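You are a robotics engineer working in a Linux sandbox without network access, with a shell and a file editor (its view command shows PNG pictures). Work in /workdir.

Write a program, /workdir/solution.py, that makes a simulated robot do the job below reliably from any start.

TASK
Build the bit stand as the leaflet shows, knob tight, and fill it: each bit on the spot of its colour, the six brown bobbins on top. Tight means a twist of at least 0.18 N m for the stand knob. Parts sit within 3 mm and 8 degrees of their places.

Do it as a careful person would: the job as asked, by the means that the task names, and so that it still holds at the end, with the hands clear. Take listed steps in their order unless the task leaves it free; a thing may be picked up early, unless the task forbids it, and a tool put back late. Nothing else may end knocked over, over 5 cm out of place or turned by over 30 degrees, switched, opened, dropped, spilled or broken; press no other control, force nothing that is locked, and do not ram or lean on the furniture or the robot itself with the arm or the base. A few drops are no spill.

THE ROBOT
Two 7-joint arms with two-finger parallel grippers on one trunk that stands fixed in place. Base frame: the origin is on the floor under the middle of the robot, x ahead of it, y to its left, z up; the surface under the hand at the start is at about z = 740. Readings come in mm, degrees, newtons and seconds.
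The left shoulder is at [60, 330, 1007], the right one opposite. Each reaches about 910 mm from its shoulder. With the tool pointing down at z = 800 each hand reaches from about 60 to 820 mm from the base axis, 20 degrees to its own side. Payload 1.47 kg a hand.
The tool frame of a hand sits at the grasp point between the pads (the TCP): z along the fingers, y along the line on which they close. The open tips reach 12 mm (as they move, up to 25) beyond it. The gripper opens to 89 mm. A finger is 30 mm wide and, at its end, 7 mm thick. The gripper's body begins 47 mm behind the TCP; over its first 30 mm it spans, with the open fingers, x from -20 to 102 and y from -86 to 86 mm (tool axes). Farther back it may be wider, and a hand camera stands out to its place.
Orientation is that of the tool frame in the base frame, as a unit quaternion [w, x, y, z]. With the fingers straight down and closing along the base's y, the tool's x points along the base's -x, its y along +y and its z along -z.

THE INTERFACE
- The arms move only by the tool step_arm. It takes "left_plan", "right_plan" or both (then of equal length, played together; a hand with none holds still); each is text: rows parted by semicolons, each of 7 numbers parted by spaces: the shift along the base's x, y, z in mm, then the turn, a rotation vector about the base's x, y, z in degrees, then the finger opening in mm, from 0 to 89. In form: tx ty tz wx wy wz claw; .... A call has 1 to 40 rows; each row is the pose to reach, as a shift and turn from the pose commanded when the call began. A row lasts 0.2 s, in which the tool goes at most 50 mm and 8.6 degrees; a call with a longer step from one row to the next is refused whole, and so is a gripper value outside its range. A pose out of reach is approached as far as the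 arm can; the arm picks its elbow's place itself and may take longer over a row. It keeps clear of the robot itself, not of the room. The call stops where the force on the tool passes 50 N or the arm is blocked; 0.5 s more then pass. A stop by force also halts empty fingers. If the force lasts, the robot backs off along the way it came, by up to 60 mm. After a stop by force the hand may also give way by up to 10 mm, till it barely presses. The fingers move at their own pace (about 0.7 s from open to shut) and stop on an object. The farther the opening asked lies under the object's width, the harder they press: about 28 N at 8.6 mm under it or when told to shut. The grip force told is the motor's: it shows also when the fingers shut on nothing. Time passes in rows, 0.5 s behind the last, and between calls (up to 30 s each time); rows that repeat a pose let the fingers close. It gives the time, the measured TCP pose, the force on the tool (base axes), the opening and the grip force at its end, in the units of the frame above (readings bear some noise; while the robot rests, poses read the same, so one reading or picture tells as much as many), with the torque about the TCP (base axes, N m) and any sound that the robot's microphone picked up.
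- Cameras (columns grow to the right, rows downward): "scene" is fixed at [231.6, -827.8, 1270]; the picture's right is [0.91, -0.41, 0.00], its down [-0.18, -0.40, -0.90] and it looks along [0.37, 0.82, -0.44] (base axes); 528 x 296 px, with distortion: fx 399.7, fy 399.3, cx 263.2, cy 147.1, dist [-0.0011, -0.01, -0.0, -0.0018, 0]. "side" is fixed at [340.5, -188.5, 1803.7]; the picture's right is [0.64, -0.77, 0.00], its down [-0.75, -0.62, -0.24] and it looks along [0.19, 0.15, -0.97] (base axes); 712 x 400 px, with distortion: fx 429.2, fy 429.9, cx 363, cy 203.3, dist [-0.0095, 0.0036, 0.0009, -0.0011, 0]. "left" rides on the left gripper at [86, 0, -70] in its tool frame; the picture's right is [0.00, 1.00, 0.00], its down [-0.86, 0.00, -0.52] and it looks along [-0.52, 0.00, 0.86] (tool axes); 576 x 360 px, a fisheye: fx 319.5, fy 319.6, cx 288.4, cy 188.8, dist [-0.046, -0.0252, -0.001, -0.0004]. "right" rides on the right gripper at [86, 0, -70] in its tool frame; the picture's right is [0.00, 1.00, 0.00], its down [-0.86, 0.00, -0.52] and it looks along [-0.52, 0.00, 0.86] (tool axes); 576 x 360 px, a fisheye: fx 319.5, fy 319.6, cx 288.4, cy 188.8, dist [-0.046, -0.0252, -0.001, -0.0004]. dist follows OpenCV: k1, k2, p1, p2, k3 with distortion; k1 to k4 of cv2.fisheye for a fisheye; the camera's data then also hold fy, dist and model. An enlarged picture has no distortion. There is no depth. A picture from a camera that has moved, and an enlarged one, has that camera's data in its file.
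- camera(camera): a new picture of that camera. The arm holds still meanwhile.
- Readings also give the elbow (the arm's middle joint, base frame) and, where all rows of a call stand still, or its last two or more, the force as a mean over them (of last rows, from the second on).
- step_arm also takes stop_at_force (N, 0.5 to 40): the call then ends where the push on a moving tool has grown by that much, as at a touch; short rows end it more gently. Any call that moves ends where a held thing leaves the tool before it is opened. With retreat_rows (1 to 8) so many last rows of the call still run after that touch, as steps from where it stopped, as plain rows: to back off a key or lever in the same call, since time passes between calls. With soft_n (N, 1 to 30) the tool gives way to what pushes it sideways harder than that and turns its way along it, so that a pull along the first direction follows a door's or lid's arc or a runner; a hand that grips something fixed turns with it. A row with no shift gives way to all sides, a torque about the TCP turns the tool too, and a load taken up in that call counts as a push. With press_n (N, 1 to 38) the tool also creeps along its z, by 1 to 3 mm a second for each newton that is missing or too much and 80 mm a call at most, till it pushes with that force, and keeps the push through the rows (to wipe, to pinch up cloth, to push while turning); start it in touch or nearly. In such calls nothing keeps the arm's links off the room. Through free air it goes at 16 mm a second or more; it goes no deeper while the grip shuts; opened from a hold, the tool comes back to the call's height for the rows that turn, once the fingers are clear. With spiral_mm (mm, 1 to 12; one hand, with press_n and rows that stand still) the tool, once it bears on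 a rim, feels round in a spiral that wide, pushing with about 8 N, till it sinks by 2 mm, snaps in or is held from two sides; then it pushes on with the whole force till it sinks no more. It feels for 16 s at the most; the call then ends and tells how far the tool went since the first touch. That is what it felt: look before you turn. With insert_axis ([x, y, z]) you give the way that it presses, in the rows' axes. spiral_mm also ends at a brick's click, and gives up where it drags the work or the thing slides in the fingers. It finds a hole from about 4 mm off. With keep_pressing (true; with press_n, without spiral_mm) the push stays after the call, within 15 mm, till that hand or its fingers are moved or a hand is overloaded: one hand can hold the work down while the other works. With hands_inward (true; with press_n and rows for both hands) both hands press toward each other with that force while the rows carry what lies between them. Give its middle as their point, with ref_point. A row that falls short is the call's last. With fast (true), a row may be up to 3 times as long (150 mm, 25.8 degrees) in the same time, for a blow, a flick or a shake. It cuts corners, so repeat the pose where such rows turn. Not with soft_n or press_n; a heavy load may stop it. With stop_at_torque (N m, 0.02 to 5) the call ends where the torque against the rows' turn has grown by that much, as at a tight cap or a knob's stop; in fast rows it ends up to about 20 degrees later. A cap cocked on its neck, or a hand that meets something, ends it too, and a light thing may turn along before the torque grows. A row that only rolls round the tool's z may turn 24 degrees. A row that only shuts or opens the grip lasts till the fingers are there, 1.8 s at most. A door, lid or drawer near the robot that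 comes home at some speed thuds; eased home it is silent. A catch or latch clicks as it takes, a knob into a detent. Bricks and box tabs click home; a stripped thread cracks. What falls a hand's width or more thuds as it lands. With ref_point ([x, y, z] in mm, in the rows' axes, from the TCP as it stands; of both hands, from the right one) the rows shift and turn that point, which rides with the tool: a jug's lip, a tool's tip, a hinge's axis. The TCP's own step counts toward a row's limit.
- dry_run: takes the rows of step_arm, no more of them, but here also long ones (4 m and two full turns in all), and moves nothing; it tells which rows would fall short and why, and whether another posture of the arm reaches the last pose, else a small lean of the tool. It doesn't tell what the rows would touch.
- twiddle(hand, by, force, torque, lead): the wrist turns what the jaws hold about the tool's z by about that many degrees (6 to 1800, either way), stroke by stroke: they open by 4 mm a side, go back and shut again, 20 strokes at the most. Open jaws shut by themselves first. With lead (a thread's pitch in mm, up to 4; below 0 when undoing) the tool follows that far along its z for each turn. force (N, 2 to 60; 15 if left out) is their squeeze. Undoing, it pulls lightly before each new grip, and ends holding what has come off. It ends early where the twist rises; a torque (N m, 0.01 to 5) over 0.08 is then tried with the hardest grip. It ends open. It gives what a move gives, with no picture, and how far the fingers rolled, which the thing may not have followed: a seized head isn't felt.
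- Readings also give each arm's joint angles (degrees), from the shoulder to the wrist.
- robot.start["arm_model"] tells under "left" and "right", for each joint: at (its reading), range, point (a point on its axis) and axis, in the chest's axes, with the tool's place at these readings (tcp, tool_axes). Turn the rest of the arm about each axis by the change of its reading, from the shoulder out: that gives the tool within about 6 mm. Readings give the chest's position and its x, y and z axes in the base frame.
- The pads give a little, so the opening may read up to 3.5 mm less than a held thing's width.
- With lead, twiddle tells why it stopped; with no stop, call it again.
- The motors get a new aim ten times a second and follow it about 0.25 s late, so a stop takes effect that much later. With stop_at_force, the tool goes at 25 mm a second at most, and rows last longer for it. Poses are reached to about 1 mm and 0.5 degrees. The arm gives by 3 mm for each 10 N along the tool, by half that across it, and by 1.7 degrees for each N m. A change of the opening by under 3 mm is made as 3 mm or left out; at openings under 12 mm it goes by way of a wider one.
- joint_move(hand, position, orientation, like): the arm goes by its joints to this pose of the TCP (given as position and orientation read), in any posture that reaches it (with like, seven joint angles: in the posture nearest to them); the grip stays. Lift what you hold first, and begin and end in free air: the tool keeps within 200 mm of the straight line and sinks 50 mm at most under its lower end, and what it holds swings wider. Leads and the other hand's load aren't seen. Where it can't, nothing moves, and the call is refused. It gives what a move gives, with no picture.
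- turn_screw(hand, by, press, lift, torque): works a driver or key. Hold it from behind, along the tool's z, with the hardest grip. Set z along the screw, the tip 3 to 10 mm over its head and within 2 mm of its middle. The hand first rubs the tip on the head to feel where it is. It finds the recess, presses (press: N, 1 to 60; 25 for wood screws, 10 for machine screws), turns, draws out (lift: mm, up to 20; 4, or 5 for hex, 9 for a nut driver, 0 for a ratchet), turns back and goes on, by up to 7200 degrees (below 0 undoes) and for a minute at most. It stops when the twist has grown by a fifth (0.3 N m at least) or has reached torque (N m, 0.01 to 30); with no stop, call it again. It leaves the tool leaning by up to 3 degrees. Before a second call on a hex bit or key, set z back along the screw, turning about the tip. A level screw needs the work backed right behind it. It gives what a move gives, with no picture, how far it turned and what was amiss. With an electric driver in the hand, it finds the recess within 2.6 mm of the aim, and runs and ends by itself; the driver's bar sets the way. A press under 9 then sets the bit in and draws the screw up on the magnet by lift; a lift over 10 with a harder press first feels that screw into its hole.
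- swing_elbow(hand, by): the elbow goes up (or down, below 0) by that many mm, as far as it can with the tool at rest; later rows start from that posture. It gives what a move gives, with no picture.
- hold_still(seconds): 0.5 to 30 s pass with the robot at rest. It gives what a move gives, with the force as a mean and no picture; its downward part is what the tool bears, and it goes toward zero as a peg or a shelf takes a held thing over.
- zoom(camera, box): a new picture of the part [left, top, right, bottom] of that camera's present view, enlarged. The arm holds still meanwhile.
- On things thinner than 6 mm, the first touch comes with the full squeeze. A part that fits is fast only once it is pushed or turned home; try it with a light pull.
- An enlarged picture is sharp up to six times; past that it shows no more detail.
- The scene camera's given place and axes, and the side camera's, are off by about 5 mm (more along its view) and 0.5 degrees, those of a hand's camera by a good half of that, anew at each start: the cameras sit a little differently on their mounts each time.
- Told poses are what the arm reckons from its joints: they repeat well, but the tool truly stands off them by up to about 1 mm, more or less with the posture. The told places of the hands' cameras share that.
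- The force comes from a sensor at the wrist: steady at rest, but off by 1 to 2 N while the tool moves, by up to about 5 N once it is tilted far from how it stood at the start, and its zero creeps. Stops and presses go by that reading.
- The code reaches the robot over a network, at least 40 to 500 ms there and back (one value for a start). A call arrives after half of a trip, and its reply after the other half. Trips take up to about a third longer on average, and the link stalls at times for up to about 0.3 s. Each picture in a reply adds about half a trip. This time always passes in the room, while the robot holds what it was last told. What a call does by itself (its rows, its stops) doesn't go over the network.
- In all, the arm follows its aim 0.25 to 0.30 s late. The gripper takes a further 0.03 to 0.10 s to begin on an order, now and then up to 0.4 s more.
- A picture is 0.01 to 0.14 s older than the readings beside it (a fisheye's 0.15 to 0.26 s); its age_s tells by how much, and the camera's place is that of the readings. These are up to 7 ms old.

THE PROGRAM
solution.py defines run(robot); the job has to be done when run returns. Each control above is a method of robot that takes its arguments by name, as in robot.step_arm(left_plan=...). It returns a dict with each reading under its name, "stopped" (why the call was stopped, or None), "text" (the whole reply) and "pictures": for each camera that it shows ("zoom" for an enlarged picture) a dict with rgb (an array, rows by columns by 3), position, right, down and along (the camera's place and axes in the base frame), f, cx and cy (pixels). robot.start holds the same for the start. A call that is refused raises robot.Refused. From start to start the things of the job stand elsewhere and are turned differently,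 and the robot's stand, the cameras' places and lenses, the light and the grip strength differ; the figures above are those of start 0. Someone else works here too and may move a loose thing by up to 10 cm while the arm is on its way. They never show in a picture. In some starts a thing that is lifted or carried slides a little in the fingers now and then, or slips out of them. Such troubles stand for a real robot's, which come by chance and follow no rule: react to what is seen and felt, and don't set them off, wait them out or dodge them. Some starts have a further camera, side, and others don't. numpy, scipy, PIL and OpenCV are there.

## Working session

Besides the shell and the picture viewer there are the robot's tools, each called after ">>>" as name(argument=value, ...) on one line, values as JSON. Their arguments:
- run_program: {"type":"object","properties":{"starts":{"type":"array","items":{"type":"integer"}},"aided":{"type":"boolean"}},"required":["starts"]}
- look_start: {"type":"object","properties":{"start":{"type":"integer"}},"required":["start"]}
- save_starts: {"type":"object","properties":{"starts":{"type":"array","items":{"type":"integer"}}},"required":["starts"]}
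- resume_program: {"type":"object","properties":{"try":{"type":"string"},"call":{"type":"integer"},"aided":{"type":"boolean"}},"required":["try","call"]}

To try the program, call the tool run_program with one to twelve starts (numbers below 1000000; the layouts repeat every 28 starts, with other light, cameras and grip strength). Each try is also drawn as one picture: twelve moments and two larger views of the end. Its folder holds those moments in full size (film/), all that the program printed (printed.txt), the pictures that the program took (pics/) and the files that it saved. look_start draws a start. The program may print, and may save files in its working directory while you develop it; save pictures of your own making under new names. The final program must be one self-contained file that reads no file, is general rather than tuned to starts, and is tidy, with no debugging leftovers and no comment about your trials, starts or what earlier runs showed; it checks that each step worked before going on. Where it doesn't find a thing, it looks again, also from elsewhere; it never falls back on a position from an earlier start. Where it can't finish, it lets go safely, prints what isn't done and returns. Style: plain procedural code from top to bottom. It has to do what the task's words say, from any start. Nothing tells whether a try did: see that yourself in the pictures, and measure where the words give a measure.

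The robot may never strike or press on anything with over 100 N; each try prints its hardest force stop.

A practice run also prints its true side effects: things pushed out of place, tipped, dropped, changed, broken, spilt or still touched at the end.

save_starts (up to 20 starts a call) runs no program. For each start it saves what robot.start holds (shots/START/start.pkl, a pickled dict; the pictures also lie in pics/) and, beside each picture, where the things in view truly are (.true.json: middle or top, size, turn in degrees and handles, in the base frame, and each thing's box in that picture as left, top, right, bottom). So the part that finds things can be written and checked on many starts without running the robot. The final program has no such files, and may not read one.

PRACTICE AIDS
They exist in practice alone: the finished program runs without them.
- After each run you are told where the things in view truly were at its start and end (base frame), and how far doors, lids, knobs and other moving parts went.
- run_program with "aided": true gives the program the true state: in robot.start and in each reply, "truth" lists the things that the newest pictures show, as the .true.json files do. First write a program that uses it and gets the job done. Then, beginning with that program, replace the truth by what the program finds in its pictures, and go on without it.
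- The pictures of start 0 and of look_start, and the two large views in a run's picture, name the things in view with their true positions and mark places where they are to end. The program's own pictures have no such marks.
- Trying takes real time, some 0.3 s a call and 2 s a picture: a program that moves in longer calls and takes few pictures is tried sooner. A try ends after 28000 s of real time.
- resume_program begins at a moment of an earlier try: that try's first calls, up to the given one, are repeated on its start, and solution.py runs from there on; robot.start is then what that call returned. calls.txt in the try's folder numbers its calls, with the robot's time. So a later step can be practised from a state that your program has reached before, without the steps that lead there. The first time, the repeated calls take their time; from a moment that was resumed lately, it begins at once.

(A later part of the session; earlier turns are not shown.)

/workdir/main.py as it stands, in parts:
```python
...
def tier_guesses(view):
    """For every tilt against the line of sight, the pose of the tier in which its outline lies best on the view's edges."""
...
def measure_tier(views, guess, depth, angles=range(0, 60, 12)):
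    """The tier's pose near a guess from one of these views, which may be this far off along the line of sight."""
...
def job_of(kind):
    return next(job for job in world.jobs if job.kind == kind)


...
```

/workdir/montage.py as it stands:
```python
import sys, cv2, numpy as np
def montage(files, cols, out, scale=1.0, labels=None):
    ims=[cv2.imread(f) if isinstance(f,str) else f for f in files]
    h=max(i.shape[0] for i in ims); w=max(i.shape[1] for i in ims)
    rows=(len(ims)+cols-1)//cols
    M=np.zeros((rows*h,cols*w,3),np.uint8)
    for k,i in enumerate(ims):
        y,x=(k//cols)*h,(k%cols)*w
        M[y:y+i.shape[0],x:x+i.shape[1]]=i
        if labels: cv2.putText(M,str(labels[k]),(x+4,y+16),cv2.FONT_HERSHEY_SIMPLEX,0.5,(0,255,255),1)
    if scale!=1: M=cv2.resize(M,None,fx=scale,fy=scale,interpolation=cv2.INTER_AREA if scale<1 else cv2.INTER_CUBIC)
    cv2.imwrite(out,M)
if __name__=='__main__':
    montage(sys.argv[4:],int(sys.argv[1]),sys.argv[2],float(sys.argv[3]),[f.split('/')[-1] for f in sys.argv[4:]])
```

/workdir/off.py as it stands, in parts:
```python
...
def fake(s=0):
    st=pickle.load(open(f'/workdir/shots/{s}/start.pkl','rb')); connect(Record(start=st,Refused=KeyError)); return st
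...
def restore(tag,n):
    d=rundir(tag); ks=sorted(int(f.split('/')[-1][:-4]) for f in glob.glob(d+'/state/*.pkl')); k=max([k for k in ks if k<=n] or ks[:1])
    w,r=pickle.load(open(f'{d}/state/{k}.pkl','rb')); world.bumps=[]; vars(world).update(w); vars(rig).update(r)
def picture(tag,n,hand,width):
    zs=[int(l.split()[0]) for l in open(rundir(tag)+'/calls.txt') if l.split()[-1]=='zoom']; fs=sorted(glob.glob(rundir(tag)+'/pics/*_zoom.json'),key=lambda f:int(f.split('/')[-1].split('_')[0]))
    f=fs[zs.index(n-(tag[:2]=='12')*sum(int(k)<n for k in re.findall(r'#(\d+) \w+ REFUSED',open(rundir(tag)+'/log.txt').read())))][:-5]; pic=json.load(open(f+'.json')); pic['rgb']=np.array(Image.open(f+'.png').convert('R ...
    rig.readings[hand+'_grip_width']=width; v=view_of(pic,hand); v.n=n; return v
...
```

```bash
cd /workdir; cat t66.py; cat off.py | head -60
```

```text
from off import *
import sys
L,R_='left','right'
sets=[('24_16',1037,[(1037,R_),(1040,R_)]),('24_16',1037,[(1045,L),(1048,L)]),('24_16',1037,[(1052,R_),(1055,R_),(1058,R_),(1061,R_),(1065,L),(1068,L),(1071,L),(1074,L)]),
 ('26_22',135,[(139,R_),(142,R_)]),('26_22',135,[(184,R_),(187,R_),(190,R_),(193,R_),(197,L),(200,L),(203,L)]),('26_22',135,[(145,R_),(148,R_)]),('26_22',135,[(151,R_),(154,R_),(157,R_),(160,R_),(165,L),(168,L),(171,L),(174,L)])]
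sets+=[('26_23',134,[(139,R_),(143,R_)]),('26_23',134,[(147,R_),(151,R_)]),('26_23',177,[(181,R_),(185,R_)]),('26_16',221,[(224,L),(227,L)])]
ims=[]
for tag,n0,s in sets:
    fake(int(tag[3:])); restore(tag,n0); job_of('tier').setbacks=1
    vs=[picture(tag,n,h,88.7) for n,h in s]
    t=time.time()
    if '-v' in sys.argv:
      for v in vs:
        o=match_tier(v); print('   ',v.n,'%.2f'%o.score,o.p,o.R[:,2])
    t=time.time()
    r=find_tier(vs); print(tag,s[0],' | '.join(f'{x.p} {x.R[:,2]} {x.score:.2f}' for x in r),'%.1fs'%(time.time()-t))
    x=max(r,key=lambda x:x.score)
    ims+=[draw(v,SHAPES['tier'],x.p,x.R) for v in showing(vs,x.p)[:1]]
sheet(ims,320)
"offline helpers"
import pickle,numpy as np,cv2,time
import main as M
from main import *
from montage import montage
np.set_printoptions(precision=2,suppress=True,linewidth=200)
def fake(s=0):
    st=pickle.load(open(f'/workdir/shots/{s}/start.pkl','rb')); connect(Record(start=st,Refused=KeyError)); return st
def rgb_of(view,g=0.7): return np.clip((np.clip(np.exp(view.image)-12,0,255)[...,::-1]/255.)**g*255,0,255).astype(np.uint8).copy()
def draw(view,shape,p,R,im=None,col=(0,255,0),screens=()):
    if im is None: im=rgb_of(view)
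    X,N=outline(view,shape,p,R,screens)
    for u,v in project(view,X): cv2.circle(im,(int(round(u)),int(round(v))),0,col,-1)
    return im

import glob,json,re
from PIL import Image
def rundir(tag): return sorted(glob.glob(f'/workdir/runs/{tag.split("_")[0].zfill(3)}_start{tag.split("_")[1]}*'))[0]
def restore(tag,n):
    d=rundir(tag); ks=sorted(int(f.split('/')[-1][:-4]) for f in glob.glob(d+'/state/*.pkl')); k=max([k for k in ks if k<=n] or ks[:1])
    w,r=pickle.load(open(f'{d}/state/{k}.pkl','rb')); world.bumps=[]; vars(world).update(w); vars(rig).update(r)
def picture(tag,n,hand,width):
    zs=[int(l.split()[0]) for l in open(rundir(tag)+'/calls.txt') if l.split()[-1]=='zoom']; fs=sorted(glob.glob(rundir(tag)+'/pics/*_zoom.json'),key=lambda f:int(f.split('/')[-1].split('_')[0]))
    f=fs[zs.index(n-(tag[:2]=='12')*sum(int(k)<n for k in re.findall(r'#(\d+) \w+ REFUSED',open(rundir(tag)+'/log.txt').read())))][:-5]; pic=json.load(open(f+'.json')); pic['rgb']=np.array(Image.open(f+'.png').convert('RGB'))
    rig.readings[hand+'_grip_width']=width; v=view_of(pic,hand); v.n=n; return v
def nums(s): return np.array(s.split(),float)
def sheet(ims,W=320,labels=None,out='/workdir/tmp/m.png'):
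    ims=[cv2.resize(im,None,fx=W/max(im.shape[:2]),fy=W/max(im.shape[:2]),interpolation=cv2.INTER_AREA) for im in ims]; montage(ims,min(len(ims),1280//W),out,1,labels)
```

```bash
cd /workdir; cat > t68.py <<'E'
from off import *
for tag,n0,s in [('27_16',162,[(173,'right'),(177,'right')]),('27_16',162,[(189,'right'),(193,'right')]),('27_16',162,[(165,'right'),(169,'right')])]:
    fake(int(tag[3:])); restore(tag,n0); job_of('tier').setbacks=1
    views=[picture(tag,n,h,88.7) for n,h in s]
    guesses = sorted((guess for view in views for guess in tier_guesses(view)), key=lambda guess: -guess.score)
    fits = [measure_tier(views, guess, 7, [0]) for guess in guesses[:16 + 3 * len(views)]]
    for g,f in list(zip(guesses,fits))[:8]: print('  ',g.view.n,'%.2f'%g.score,g.p,g.R[:,2],'->','%.2f'%f.score,f.p,f.R[:,2])
    tier = measure_tier(views, max(fits, key=lambda tier: tier.score), 3); print(tier.p,tier.R[:,2],tier.score)
E
python t68.py; grep -n "zoom" runs/027_start16/log.txt | sed -n 30,36p | cut -c1-200; sed -n '/^def fit(/,/^def /p' src/c_eye.py
```

```text
   177 0.54 [373.33 -57.49 755.99] [-0.51 -0.32 -0.8 ] -> 0.37 [372.45 -55.61 753.91] [-0.55 -0.25 -0.8 ]
   177 0.50 [368.54 -59.59 755.96] [-0.67 -0.36 -0.65] -> 0.39 [364.46 -57.86 748.7 ] [-0.65 -0.25 -0.72]
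   177 0.48 [429.26 -34.77 771.27] [ 0.9   0.28 -0.32] -> 0.34 [429.01 -32.18 770.54] [ 0.89  0.3  -0.35]
   173 0.47 [428.62 -47.5  761.22] [ 0.86  0.03 -0.51] -> 0.52 [424.71 -43.81 756.49] [ 0.81  0.09 -0.58]
   177 0.46 [391.16 -32.34 754.44] [-0.22  0.19 -0.96] -> 0.31 [394.34 -33.   755.68] [-0.21  0.07 -0.98]
   177 0.46 [397.87 -47.17 753.72] [-0.07 -0.19 -0.98] -> 0.30 [404.43 -45.59 757.89] [-0.01 -0.19 -0.98]
   177 0.46 [405.32 -43.95 753.56] [ 0.15 -0.1  -0.98] -> 0.30 [408.99 -42.02 753.61] [ 0.09 -0.1  -0.99]
   173 0.45 [369.64 -41.87 756.02] [-0.72  0.16 -0.67] -> 0.30 [371.96 -44.37 753.16] [-0.72  0.09 -0.68]
[424.73 -43.87 756.38] [ 0.81  0.09 -0.59] 0.5297846138477326
   193 0.56 [373.19 -58.34 755.98] [-0.48 -0.36 -0.8 ] -> 0.37 [374.49 -57.44 753.69] [-0.49 -0.31 -0.82]
   193 0.53 [370.13 -61.13 755.99] [-0.64 -0.39 -0.66] -> 0.34 [368.03 -59.36 747.67] [-0.67 -0.31 -0.67]
   193 0.50 [428.39 -34.99 772.35] [ 0.91  0.27 -0.3 ] -> 0.30 [433.59 -35.67 772.31] [ 0.94  0.21 -0.27]
   193 0.50 [387.94 -62.46 755.65] [-0.17 -0.47 -0.87] -> 0.31 [388.64 -61.44 761.35] [-0.27 -0.48 -0.84]
   189 0.48 [426.07 -47.99 758.87] [ 0.84  0.05 -0.54] -> 0.52 [424.68 -43.62 756.59] [ 0.81  0.09 -0.59]
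   193 0.48 [395.1  -45.22 752.43] [-0.03 -0.05 -1.  ] -> 0.31 [401.82 -46.74 751.8 ] [-0.03 -0.22 -0.98]
   193 0.47 [401.39 -49.62 754.03] [ 0.17 -0.16 -0.97] -> 0.30 [402.47 -52.56 746.69] [ 0.1  -0.21 -0.97]
   189 0.45 [369.17 -45.58 756.01] [-0.74  0.06 -0.67] -> 0.31 [375.17 -41.75 757.78] [-0.74  0.09 -0.66]
[424.66 -43.55 756.7 ] [ 0.81  0.09 -0.59] 0.5381373107433319
   169 0.56 [371.94 -51.69 755.98] [-0.56 -0.21 -0.8 ] -> 0.45 [372.84 -56.72 748.26] [-0.62 -0.27 -0.74]
   165 0.55 [421.   -43.87 755.94] [ 0.76  0.14 -0.64] -> 0.61 [424.75 -43.53 756.22] [ 0.81  0.08 -0.58]
   165 0.51 [422.66 -45.91 763.31] [ 0.88  0.08 -0.47] -> 0.61 [424.74 -43.58 756.32] [ 0.81  0.08 -0.58]
   169 0.51 [427.1  -38.22 758.56] [ 0.81  0.21 -0.55] -> 0.63 [424.77 -43.5  755.88] [ 0.81  0.09 -0.58]
   169 0.48 [398.08 -47.69 753.92] [-0.09 -0.2  -0.97] -> 0.42 [404.57 -47.6  761.28] [-0.04 -0.26 -0.96]
   169 0.48 [391.9  -31.17 754.49] [-0.24  0.18 -0.95] -> 0.39 [394.07 -30.66 758.24] [-0.24  0.08 -0.97]
   169 0.48 [423.87 -34.78 769.14] [ 0.89  0.28 -0.37] -> 0.62 [424.75 -43.34 756.74] [ 0.81  0.09 -0.58]
   165 0.48 [369.29 -51.1  756.06] [-0.65  0.01 -0.76] -> 0.42 [366.12 -50.49 751.31] [-0.7  -0.1  -0.71]
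[424.77 -43.46 755.86] [ 0.81  0.09 -0.58] 0.6372806370258332
def fit(views, shape, p, R, ways, screens=(), scales=(1, 0.3, 0.1)):
    """The pose near (p, R) in which the shape's outline lies best on edges in all views, and how well it does (0 to 1)."""
    chance = np.random.default_rng(0)
    total, score = np.zeros(len(ways)), 0.0
    for scale in scales:
        traces = [(view, *outline(view, shape, p, R, screens)) for view in views]
        if sum(len(points) for _, points, _ in traces) < 20:
            return p, R, 0.0
        motion = np.vstack([outline_motion(*trace, p) for trace in traces]) @ ways.T
        reach = int(np.clip(2.5 * scale * length(motion).max() + 3, 5, 80))
        profiles = np.vstack([edge_profiles(*trace, reach) for trace in traces if len(trace[1])])
        some = slice(None, None, max(1, len(motion) // 250))
        change, spread = np.zeros(len(ways)), np.eye(len(ways)) * scale ** 2
        blur = scale * np.sqrt(np.mean(length(motion) ** 2))
        while blur > 0.7:
            blurred = cv2.GaussianBlur(profiles[some], (0, 0), sigmaX=max(0.6 * blur, 1), sigmaY=0.01)
            trials = np.vstack([change, chance.multivariate_normal(change, spread, 500)])
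            merit = profile_at(blurred, trials @ motion[some].T).mean(1) - 0.003 * length(trials + total) ** 2
            best = trials[np.argsort(-merit)[:25]]
            change, spread, blur = best[:5].mean(0), 0.6 * np.cov(best.T) + 0.25 * spread, 0.62 * blur
        for _ in range(3):
            edges, clarity = nearest_edges(profiles, motion @ change)
            weight = clarity ** 2 / (1 + ((edges - motion @ change) / 0.7) ** 2)
            stiffness = motion.T @ (weight[:, None] * motion) + np.eye(len(ways))
            change = np.linalg.solve(stiffness, motion.T @ (weight * edges) - total)
        total += change
        p, R = p + change @ ways[:, :3], turn(change @ ways[:, 3:]) @ R
        score = float(profile_at(profiles, motion @ change).mean())
    return p, R, score
```

```bash
cd /workdir; cat src/g_plan.py; cat t65.py
```

```text
# ---------------------------------------------------------------- what the hand must keep clear of

FINGER_BOXES = np.array([  # from and to along the tool's x, y (outward from the pad) and z
    [-16, 16, 0, 7, -15.5, 25], [-8, 8, 7, 14, -15.5, 17], [-15, 15, 2, 18, -47, -15],
    [-8, 8, 2, 31, -47, -18], [-9, 9, 2, 52, -60, -34]])
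BODY_BOXES = np.array([
    [-26, 26, 0, 54, -80, -45], [-41, 41, 0, 58, -290, -78], [-56, -30, 0, 16, -120, -77],
    [73, 118, 0, 18, -106, -58], [38, 93, 0, 18, -125, -85]])
FINGER_GAP = 2.5  # on each side of a part while the hand is open
STAND_OFF = 130.0  # from which the hand comes in to hold the base
SIGHTING = 42.0  # height of a bit's tip over its socket when that is first sighted


def skin(profile, centre=(0, 0), spacing=4.0):
    """Points all over the flank of a turned body."""
    heights, radii = np.transpose(profile)
    levels = np.linspace(heights[0], heights[-1], int(np.ptp(heights) / spacing) + 2)
    radii = np.interp(levels, heights, radii)
    return np.vstack([ring(radius, z, centre, int(2 * np.pi * radius / spacing) + 2) for z, radius in zip(levels, radii)])


def posts_skin(feet):
    return np.vstack([skin([(foot[2] + 6, 4.9), (foot[2] + SOCKET_HEIGHT, 4.9)], foot, 6.5) for foot in feet])


def slab_rim(size, spacing):
    points = grid(*(np.linspace(-side / 2, side / 2, int(side / spacing)) for side in size), [0]).reshape(-1, 3)
    return points[(np.abs(points[:, :2]) >= np.array(size) / 2).any(1)]


SKINS = {kind: [skin(profile) for profile in profiles] for kind, profiles in PROFILES.items()}
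SKINS["tier"][0] = np.vstack([ring(45, -46, count=50), ring(45, -35, count=70), posts_skin(TIER_SOCKETS - 46 * UP)]
                             + [ring(radius, -35, count=radius) for radius in range(15, 42, 6)])
BASE_SKIN = np.vstack([ring(BASE_RADIUS, -1, count=140), posts_skin(BASE_SOCKETS), skin([(0, 4), (ROD_HEIGHT, 4)])])
LEAFLET_SKIN = grid(np.r_[0:40:8, 40:298:16], np.linspace(-210, 210, 61), [1]).reshape(-1, 3)


def obstacles(without=None):
    """Points on everything near the table. Beyond the mat's ends there may be clutter, except right around the part left out."""
    clutter = placed(world.mat, grid(np.arange(-260, 200, 18), np.r_[-560:-400:18, 416:580:18], [20, 42]).reshape(-1, 3))
    points = [clutter if without is None else clutter[length(flat(clutter - without.p)) > 60]]
    points += [placed(world.base, BASE_SKIN), placed(world.mat, slab_rim(MAT_SIZE, 8))]
    points += [placed(rack, np.vstack([slab_rim(rack.size, 5), posts_skin(rack.posts)])) for rack in world.racks]
    points += [snag + ring(20, 0) for snag in world.snags]
    points += [placed(part, np.vstack(SKINS[part.kind])) for part in fitted() + loose_parts() if part is not without]
    if world.leaflet:
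        points.append(placed(world.leaflet, LEAFLET_SKIN))
    return np.vstack(points)


def hand_boxes(width):
    """The hand as boxes on one side of its middle, with the fingers anywhere from open to shut on this width."""
    fingers = FINGER_BOXES + np.array([0, 0, width / 2, width / 2 + FINGER_GAP * (width > 0), 0, 0])
    return np.vstack([fingers, BODY_BOXES]).reshape(-1, 3, 2)


def ground_gap(p, R, width):
    """For rows of tool poses, how far the hand stays above the ground."""
    boxes = hand_boxes(width)
    tips = [(side * (12 + 4 * np.sin(a)), y, 21 + 4 * np.cos(a))
            for side in (-1, 1) for y in boxes[0, 1] for a in (0, 0.52, 1.05, 1.57)]
    points = np.vstack([tips] + [grid(*box).reshape(-1, 3) for box in boxes[1:]])
    points = np.vstack([points, points * [1, -1, 1]])
    points = p[:, None] + points @ R.transpose(0, 2, 1)
    gaps = points[..., 2] - world.base.p[2]
    low = gaps < 5
    gaps[low] = points[low, 2] - ground(points[low])
    return gaps.min(1)


def way_up(R):
    """The way up in the plane of the pads, along which an open hand comes to a part and leaves."""
    return unit(UP - R[..., 1] * R[..., 2:, 1])


def air_merit(p, R, width, points):
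    """For rows of tool poses, 0 to 3 by how far the hand keeps from these points on its way down; minus infinity if too near."""
    gaps, upward = np.full(len(p), 6.0), np.einsum("nij,ni->nj", R, way_up(R)) if width else R[:, 2]
    for box in hand_boxes(width):
        corners = p[:, None] + grid(box[0], [-box[1, 1], box[1, 1]], box[2]).reshape(-1, 3) @ R.transpose(0, 2, 1)
        near = points[(points > corners.min((0, 1)) - [20, 20, 6]).all(1) & (points < corners.max((0, 1)) + [20, 20, 40]).all(1)]
        rows = np.flatnonzero(gaps > 0)
        local = ((near - p[rows, None]) @ R[rows]).astype(np.float32)
        for lift in (0, 11, 22, 35):
            x, y, z = np.moveaxis(local - lift * upward[rows, None].astype(np.float32), 2, 0)
            squares = sum(np.maximum(np.abs(v - np.float32(ends.mean())) - np.float32(np.ptp(ends) / 2), 0) ** 2
                          for v, ends in zip((x, np.abs(y), z), box))
            gaps[rows] = np.minimum(gaps[rows], np.sqrt(squares.min(1, initial=36)))
    repeats = sum((length(flat(p - there)) < 40) * np.maximum(R[:, :, 2] @ tool[:, 2] - 0.8, 0) for there, tool in world.bumps)
    return np.where(gaps > 0.6, 3 * np.sqrt(gaps / 6) - 20 * repeats, -np.inf)


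def reach_merit(hand, p, R):
    """For rows of tool poses, 0 to 2 by how freely the arm gets there from cruising height; minus infinity where it cannot."""
    if len(p) == 0:
        return np.zeros(0)
    joints, spare = postures(hand, np.vstack([p, above(hand, p, R)]), np.vstack([R, R]))
    spare = spare.reshape(2, -1).min(0)
    smooth = np.abs(joints[:len(p)] - joints[len(p):]).max(1) < 75
    bent = np.minimum(np.abs(joints[:len(p), 5]), 15) / 15  # a straight wrist makes small moves unsteady
    return np.where((spare > 8) & smooth, np.minimum(spare, 25) / 25 + bent, -np.inf)


def pose_merit(hand, p, R, width, points, fall):
    """For rows of tool poses, how well the open hand fits there, if need be this much higher; and its positions then."""
    lift = np.maximum(1 - ground_gap(p, R, width), 0)
    p = p + np.outer(lift, UP)
    merit = np.where((R[:, 2, 2] < -0.35) & (lift <= fall), 0, -np.inf)
    rows = np.flatnonzero(merit == 0)
    merit[rows] = reach_merit(hand, p[rows], R[rows])
    for rows in np.array_split(np.flatnonzero(merit >= 0), np.sum(merit >= 0) // 60 + 1):
        if len(rows):
            merit[rows] += air_merit(p[rows], R[rows], width, points)
    return merit - lift / 3, p


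# ---------------------------------------------------------------- choosing grips and places
# A grip is the pose of a part in the tool's frame, and the point of the part that the pads touch. At a lean of 0 the tool
# points down the part's axis; at a lean above 0 the part's lower end points to the camera's side.

FITTING_LEANS = {"spacer": (25, 30, 35), "tier": (0, 10, 20), "knob": (0,)} | {colour: (20, 25, 30, 35) for colour in HEADS}
CARRYING_LEANS = np.arange(-165, 181, 15)
PAD_SPOTS = grid([-13, -11, -9, -6, 0, 6, 9, 11, 13], [0], [22, 21, 20, 18.5, 17, 14]).reshape(-1, 3)
FITTING_SPOTS = {"spacer": PAD_SPOTS[PAD_SPOTS[:, 0] < -5],  # the rod must pass behind the hand
                 "knob": PAD_SPOTS[PAD_SPOTS[:, 0] == 0]}  # the wrist must turn about its axis
SHANK_SPOTS = PAD_SPOTS[(np.abs(PAD_SPOTS).sum(1) < 32) & (PAD_SPOTS[:, 2] < 22)]  # a thin shank slips off the pads' corners
SHANK_STATIONS = (-12, -19, -27)
ROLLS = np.r_[0:360:15, -7.5, 7.5, -22.5, 22.5, 172.5, 187.5, 157.5, 202.5]


def grip_of(kind, lean, spot=(-11, 0, 18.5), station=0.0):
    """The grip in which the pads' spot bears on the part this far above its waist."""
    R = turn([0, 180 + lean, 0])
    width = 2 * SHANK if station else girth(kind)
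    return Record(kind=kind, p=spot - station * R[:, 2], R=R, lean=lean, touch=station * UP, width=width)


def tool_poses(p, R, grip):
    """The tool poses that hold the gripped part at rows of poses."""
    R = R @ grip.R.T
    return p - R @ grip.p, R


def grasps(hand, part, leans, stations=(0.0,), spots=PAD_SPOTS):
    """The ways to pick the part up, as (merit, grip, tool position, tool rotation); the best one for each lean and station."""
    ends = (1, -1) if part.kind == "spacer" else (1,)
    rolls = np.vstack([frame(end * part.R[:, 2], [1e-3, 2e-4, -1]) @ spin(ROLLS) for end in ends])
    others, found = obstacles(without=part), []
    for station in stations:
        own = SKINS[part.kind][1 if station else 0] if station or part.kind == "tier" else np.empty((0, 3))
        points = np.vstack([others, placed(part, own)])
        grips = [grip_of(part.kind, lean, 17 * UP, station) for lean in leans]
        R, touch = np.vstack([rolls @ grip.R.T for grip in grips]), part.p + station * part.R[:, 2]
        reach = np.where((R[:, 2, 2] < -0.4) & (np.abs(R[:, 2, 1]) < 0.55), 0, -np.inf)
        reach[reach == 0] = reach_merit(hand, touch - R[reach == 0] @ (17 * UP), R[reach == 0])
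        for lean in leans:
            rows = np.flatnonzero((np.repeat(leans, len(rolls)) == lean) & (reach >= 0))
            i, k = grid(rows, range(len(spots))).reshape(-1, 2).astype(int).T
            p = touch - np.einsum("nij,nj->ni", R[i], spots[k])
            overlap = np.minimum(np.array([15, 23.5]) - np.abs(spots[k][:, ::2]), 9)
            merit = reach[i] - np.sum(6 / overlap, 1) - 2 * np.abs(R[i, 2, 1]) - 1.5 * (station != 0)
            merit += world.chance.normal(0, world.doubt, len(i))
            rows = np.flatnonzero(ground_gap(p, R[i], grips[0].width) > 0.6)
            if len(rows):
                merit = merit[rows] + air_merit(p[rows], R[i[rows]], grips[0].width, points)
                best = rows[merit.argmax()]
                if merit.max() > -np.inf:
                    found.append((merit.max(), grip_of(part.kind, lean, spots[k[best]], station), p[best], R[i[best]]))
    return found


def rim_grasps(hand, tier):
    """The ways to pick the tier up between a socket's top and the underside of its disc, in the same form."""
    width = TIER_SOCKETS[0, 2] + SOCKET_HEIGHT
    grips = []
    for side, socket, slant in grid([-1, 1], range(6), [-25, 0, 25]).reshape(-1, 3):
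        R = turn([0, slant, 0]) @ frame([0, side, 0], -UP) @ spin(-60 * socket)
        touch = at_height(TIER_SOCKETS[socket], width / 2 - WAIST["tier"])
        grips.append(Record(kind="tier", p=12 * UP - R @ touch, R=R, touch=touch, width=width))
    p, R = map(np.array, zip(*[tool_poses(tier.p, tier.R, grip) for grip in grips]))
    merit, p = pose_merit(hand, p, R, width, obstacles(without=tier), 0)
    return [(merit[i] - 5 * abs(grips[i].p[0]) / 45, grips[i], p[i], R[i]) for i in np.flatnonzero(merit > -np.inf)]


def best_fitting(hand, job, grip, without=None):
    """The best way to hold the gripped part in its place on the stand, as (merit, tool position, tool rotation)."""
    seat = seat_of(job)
    angles = np.arange(0, 360, 5)
    p, R = tool_poses(seat.p, seat.R @ spin(angles), grip)
    points = obstacles(without)
    merit, p = pose_merit(hand, p, R, grip.width, points, 10)
    lift = ROD_HEIGHT - SEATS[job.kind] + 20 if job.kind in SEATS else SOCKET_HEIGHT + SIGHTING
    merit -= 5 * (postures(hand, p + lift * UP, R)[1] < 3)
    if job.kind == "tier":
        merit += 2 * (angles % 60 == 0)
    if job.kind in HEADS:
        mouth = mouth_of(seat)
        high = points[points[:, 2] > mouth[2] + 5] - mouth
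        sight = unit(p + R @ CAMERA_AT - mouth)
        misses = np.sqrt(np.maximum(length(high) ** 2 - np.maximum(sight @ high.T, 0) ** 2, 0)).min(1, initial=8)
        merit += 3 * (misses / 8 - 1) - 6 * (misses < 4)  # the socket is to be in sight,
        merit += 3 * np.minimum(np.abs(R[:, 1, 1]) - 0.7, 0)  # and the bit from the side as well
    return merit.max(), p[merit.argmax()], R[merit.argmax()]


def free_spots(part):
    """Some roomy spots on and before the mat, the best first, with their merits; those near the part count for more."""
    points = obstacles(without=part)
    spots = placed(world.mat, grid(np.arange(-235, 126, 30), np.arange(-270, 271, 30), [0]).reshape(-1, 3))
    room = np.array([length(flat(points - spot)).min() for spot in spots]) - (part.kind == "tier") * 30
    free = (room > 42) & (ground(spots) < world.mat.p[2] + 1)
    spots, merit = spots[free], np.minimum(room[free], 60) / 30 - length(flat(spots[free] - part.p)) / 300
    chosen = []
    for i in np.argsort(-merit):
        if len(chosen) < 8 and all(length(spots[i] - spots[k]) > 70 for k in chosen):
            chosen.append(i)
    if not chosen:
        raise Setback("there is no free place to put a part down")
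    return spots[chosen], merit[chosen]


def resting_places(part, hands):
    """Free places and poses in which the part is easy to pick up anew with one of these hands, as rows of (merit, p, R)."""
    points, (spots, merit) = obstacles(without=part), free_spots(part)
    angles = np.arange(0, 360, 20)
    attitudes = [(frame(heading(angles), UP), 30, 0)] * (part.kind != "tier")
    attitudes += [(spin(angles), FITTING_LEANS[part.kind][0], 3)] * (part.kind in SEATS)
    if part.kind == "tier":  # stood aslant on its rim, it settles on its underside
        attitudes += [(spin(angles) @ turn([0, -tilt, 0]), 0, -tilt / 15) for tilt in (30, 45)]
    places = []
    for R, lean, bonus in attitudes:
        i, k = grid(range(len(spots)), range(len(R))).reshape(-1, 2).astype(int).T
        p = at_height(spots[i], (ground(spots[i]) + depth_below(part.kind, R[k, :, 2]))[:, None])
        grip = grip_of(part.kind, lean)
        tools = tool_poses(p, R[k] @ spin(180), grip)
        ease = np.max([pose_merit(hand, *tools, grip.width, points, 2)[0] for hand in hands], 0)
        if bonus:
            ease = np.repeat(ease.reshape(-1, len(R)).max(1), len(R))
        total = merit[i] + ease + bonus
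        best = [n for n in np.argsort(-total)[:40] if total[n] > -np.inf]
        places += [(total[n], p[n], R[k[n]] @ spin(roll)) for n in best for roll in (0, 180)]
    if not places:
        raise Setback("there is no free place to put a part down")
    return tuple(map(np.array, zip(*places)))


def best_resting(hand, places, grip, without=None):
    """The best way to put the gripped part down, as (merit, tool position, tool rotation)."""
    by_rim = abs(grip.R[1, 2]) > 0.7
    grip = changed(grip, R=frame(grip.R[:, 2], -grip.p if by_rim else np.cross([0, 1, 0], grip.R[:, 2])))
    p, R = tool_poses(places[1], places[2], grip)
    merit, p = pose_merit(hand, p, R, grip.width, obstacles(without), 15)
    merit += places[0]
    return merit.max(), p[merit.argmax()], R[merit.argmax()]


def best_of(choices):
    """Of choices that begin with their merit, the rest of the best feasible one, or None."""
    best = max(choices, key=lambda choice: choice[0], default=[-np.inf])
    return best[1:] if best[0] > -np.inf else None


def plan_fitting(part, job):
    """The hands that can fit the part, and the best grasp that serves for that as it lies, if any."""
    hands, choices = set(), []
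    for hand in HANDS:
        grips = [grip_of(part.kind, lean, (-9 * (lean > 0), 0, 17)) for lean in FITTING_LEANS[part.kind]]
        merits = {grip.lean: best_fitting(hand, job, grip, part)[0] for grip in grips}
        leans = [lean for lean, merit in merits.items() if merit > -np.inf]
        if leans:
            hands.add((max(merits.values()), hand))
            choices += [(merit + best_fitting(hand, job, grip, part)[0], hand, grip, p, R)
                        for merit, grip, p, R in grasps(hand, part, leans, spots=FITTING_SPOTS.get(part.kind, PAD_SPOTS))]
    if not hands:
        raise Setback(f"no hand can reach the place of the {job.name}")
    return [hand for merit, hand in hands if merit > max(hands)[0] - 1.5], best_of(choices)


def carrying_grasps(part, by_shank):
    """The grasps that will do to move the part, as (merit, hand, grip, tool position, tool rotation), the best first."""
    where = (SHANK_STATIONS, SHANK_SPOTS) if by_shank else ()
    tipped = part.kind == "tier" and part.R[2, 2] < 0.5
    choices = [(merit, hand, *rest) for hand in HANDS
               for merit, *rest in (rim_grasps(hand, part) if tipped else grasps(hand, part, CARRYING_LEANS, *where))]
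    return sorted(choices, key=lambda choice: -choice[0])


def plan_shifting(part, places):
    """The best grasp for putting the part down in one of these places, if any; by a bit's shank if its head is hemmed in."""
    rated = []
    for by_shank in range(1 + (part.kind in HEADS)):
        choices = carrying_grasps(part, by_shank)
        for merit, hand, grip, p, R in choices[:20]:
            ease = best_resting(hand, places, grip, part)[0]
            if ease > -np.inf:
                rated.append((merit + ease, hand, grip, p, R))
            if len(rated) >= 8 and part.kind in HEADS:
                break
        if rated and choices and choices[0][0] > -1:
            break
    return best_of(rated)


def shut_hand_at(points, R):
    """For rows of tool rotations, the tool positions that put the lowest place of the shut fingers on these points."""
    tips = np.vstack([points for points, _ in finger_shape(0)]) @ R.transpose(0, 2, 1)
    lowest = tips[..., 2:] < tips[..., 2:].min(1, keepdims=True) + 0.5
    return points - np.sum(tips * lowest, 1) / lowest.sum(1)


def plan_steadying(hand):
    """The tool pose from which the shut fingers can press on the base's rim, clear of the hand that turns the knob."""
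    angle, lean, roll = grid(np.arange(18, 360, 36), [45, 53, 60], [0, 90, 180, 270]).reshape(-1, 3).T
    outward = heading(angle) @ world.base.R.T
    R = frame(-outward * np.tan(np.radians(lean))[:, None] - UP, UP) @ spin(roll)
    p = shut_hand_at(world.base.p + (BASE_RADIUS - 8) * outward + 6 * UP, R)
    swept = pose(other(hand))[0] + skin([(-35, 45), (15, 50), (20, 85), (40, 85), (45, 130), (130, 130), (300, 90)], spacing=12)
    merit = pose_merit(hand, p, R, 0, np.vstack([obstacles(), swept]), 0)[0] + reach_merit(hand, p - STAND_OFF * R[:, :, 2], R)
    merit += 5 * outward @ unit([-0.3, side_of(hand), 0])
    if merit.max() == -np.inf:
        raise Setback("the base cannot be held")
    return p[merit.argmax()], R[merit.argmax()]


def ways_out(part, others):
    """The best few pushes that take a part's head past these points to a less crowded place, as (merit, direction, distance)."""
    floor = part.p[2] - depth_below(part.kind, part.R[:, 2])
    near = others[(others[:, 2] > floor + 3) & (others[:, 2] < floor + 40)]
    steps, found = np.arange(0, 440, 6), []
    for way in heading(azimuth(world.mat.R[:, 0]) + np.arange(0, 360, 15)):
        path = part.p + np.outer(steps, way)
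        gaps = length(near[:, :2] - path[:, None, :2]) - girth(part.kind) / 2
        level = (ground(path) <= max(floor + 3, ground(part.p))) & ~behind_leaflet(path)
        passable = np.cumprod((gaps.min(1, initial=99) > gaps[0].min(initial=1) - 3.5) & level)
        crowding = 0.01 + np.sum(np.maximum(1 - gaps / 20, 0) ** 2, 1)
        relief = passable * (1 - crowding / crowding[0])
        merit = np.where(relief > 0.35, 8 * relief - steps / 50, -np.inf)
        if merit.max() > -np.inf:
            found.append((merit.max() + world.chance.normal(0, world.doubt), way, min(steps[merit.argmax()], 90)))
    return sorted(found, key=lambda push: -push[0])[:8]


def bite(p, R, point, way):
    """For rows of tool poses, how far above their ends the shut fingers meet this point when they move along the way."""
    local = (point - np.outer(np.arange(70), way) - p[:, None]) @ R
    abreast = (np.abs(local[..., :2]) < [15, 7]).all(2)
    return np.where(abreast.any(1), 25 - local[range(len(p)), abreast.argmax(1), 2], -np.inf)


def plan_shove(part):
    """A stroke of the shut fingers that frees a hemmed-in part, as (hand, start, rotation, stroke)."""
    others, own, head = obstacles(without=part), placed(part, np.vstack(SKINS[part.kind])), placed(part, SKINS[part.kind][-1])
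    low, high = head[:, 2].min() + 2, head[:, 2].max() - 2.5
    styles = grid([-15, 0, 20], [-50, -35, -20, 0, 20, 35, 50], range(0, 360, 90), range(-6, 7, 2))
    lean, sideways, roll, aside = styles.reshape(-1, 4).T
    choices = []
    for gain, way, distance in ways_out(part, others):
        axes = np.array([way, np.cross(UP, way)])
        R = frame(np.tan(np.radians([lean, sideways])).T @ axes - UP, way) @ spin(roll)
        behind = part.p + np.c_[((head - part.p) @ way).min() - 4 - np.where(roll % 180, 12, 18), aside] @ axes
        p, stroke = shut_hand_at(at_height(behind, low), R), (distance + 8) * way
        for hand in HANDS:
            merit, raised = pose_merit(hand, p, R, 0, np.vstack([others, own]), high - low)
            depth = bite(raised, R, part.p, way)
            merit = np.where(depth > part.p[2] - high, merit + np.minimum(depth, 5) - 4 - np.abs(aside) / 9, -np.inf)
            for share in np.linspace(0, 1, 2 + distance // 30)[1:]:
                rows = np.flatnonzero(merit > -np.inf)
                if len(rows):
                    on_the_way = pose_merit(hand, raised[rows] + share * stroke, R[rows], 0, others, 0.5)[0]
                    merit[rows] += np.minimum(on_the_way - 4, 0) / (1 + distance // 30)
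            merit -= roll % 180 == 0
            choices.append((merit.max() + gain, hand, raised[merit.argmax()], R[merit.argmax()], stroke))
    return best_of(choices)
from off import *
fake(14); restore('24_14',272)
part=[p for p in loose_parts() if p.kind=='orange'][0]
for p,ax in (([785.67,99.08,746.72],[.28,-.96,.01]),([787.33,109.39,746.79],[.07,-1,-.03]),([787.33,170.39,746.79],[.07,-1,-.03]),([783,190.39,746.79],[.0,-1,-.03]),([787.33,-60,746.79],[.0,1,-.03]),([787.33,-60,746.79],[.0,-1,-.03]),([783,-60,746.79],[.0,-1,-.03]),([790,-60,746.79],[.0,-1,-.03])):
    part.p=np.array(p,float); part.R=frame(ax); t=time.time()
    print(p,ax,'grasps',len(carrying_grasps(part,False)),len(carrying_grasps(part,True)), [(round(g,1),int(azimuth(w)),int(d)) for g,w,d in ways_out(part,obstacles(part))])
    r=plan_shove(part)
    if r: print('   ',r[0],r[1],r[2][:,2],r[2][:,0],r[3],'bite',bite(r[1][None],r[2][None],part.p,unit(r[3])),'%.1fs'%(time.time()-t))
    else: print('   none')
```

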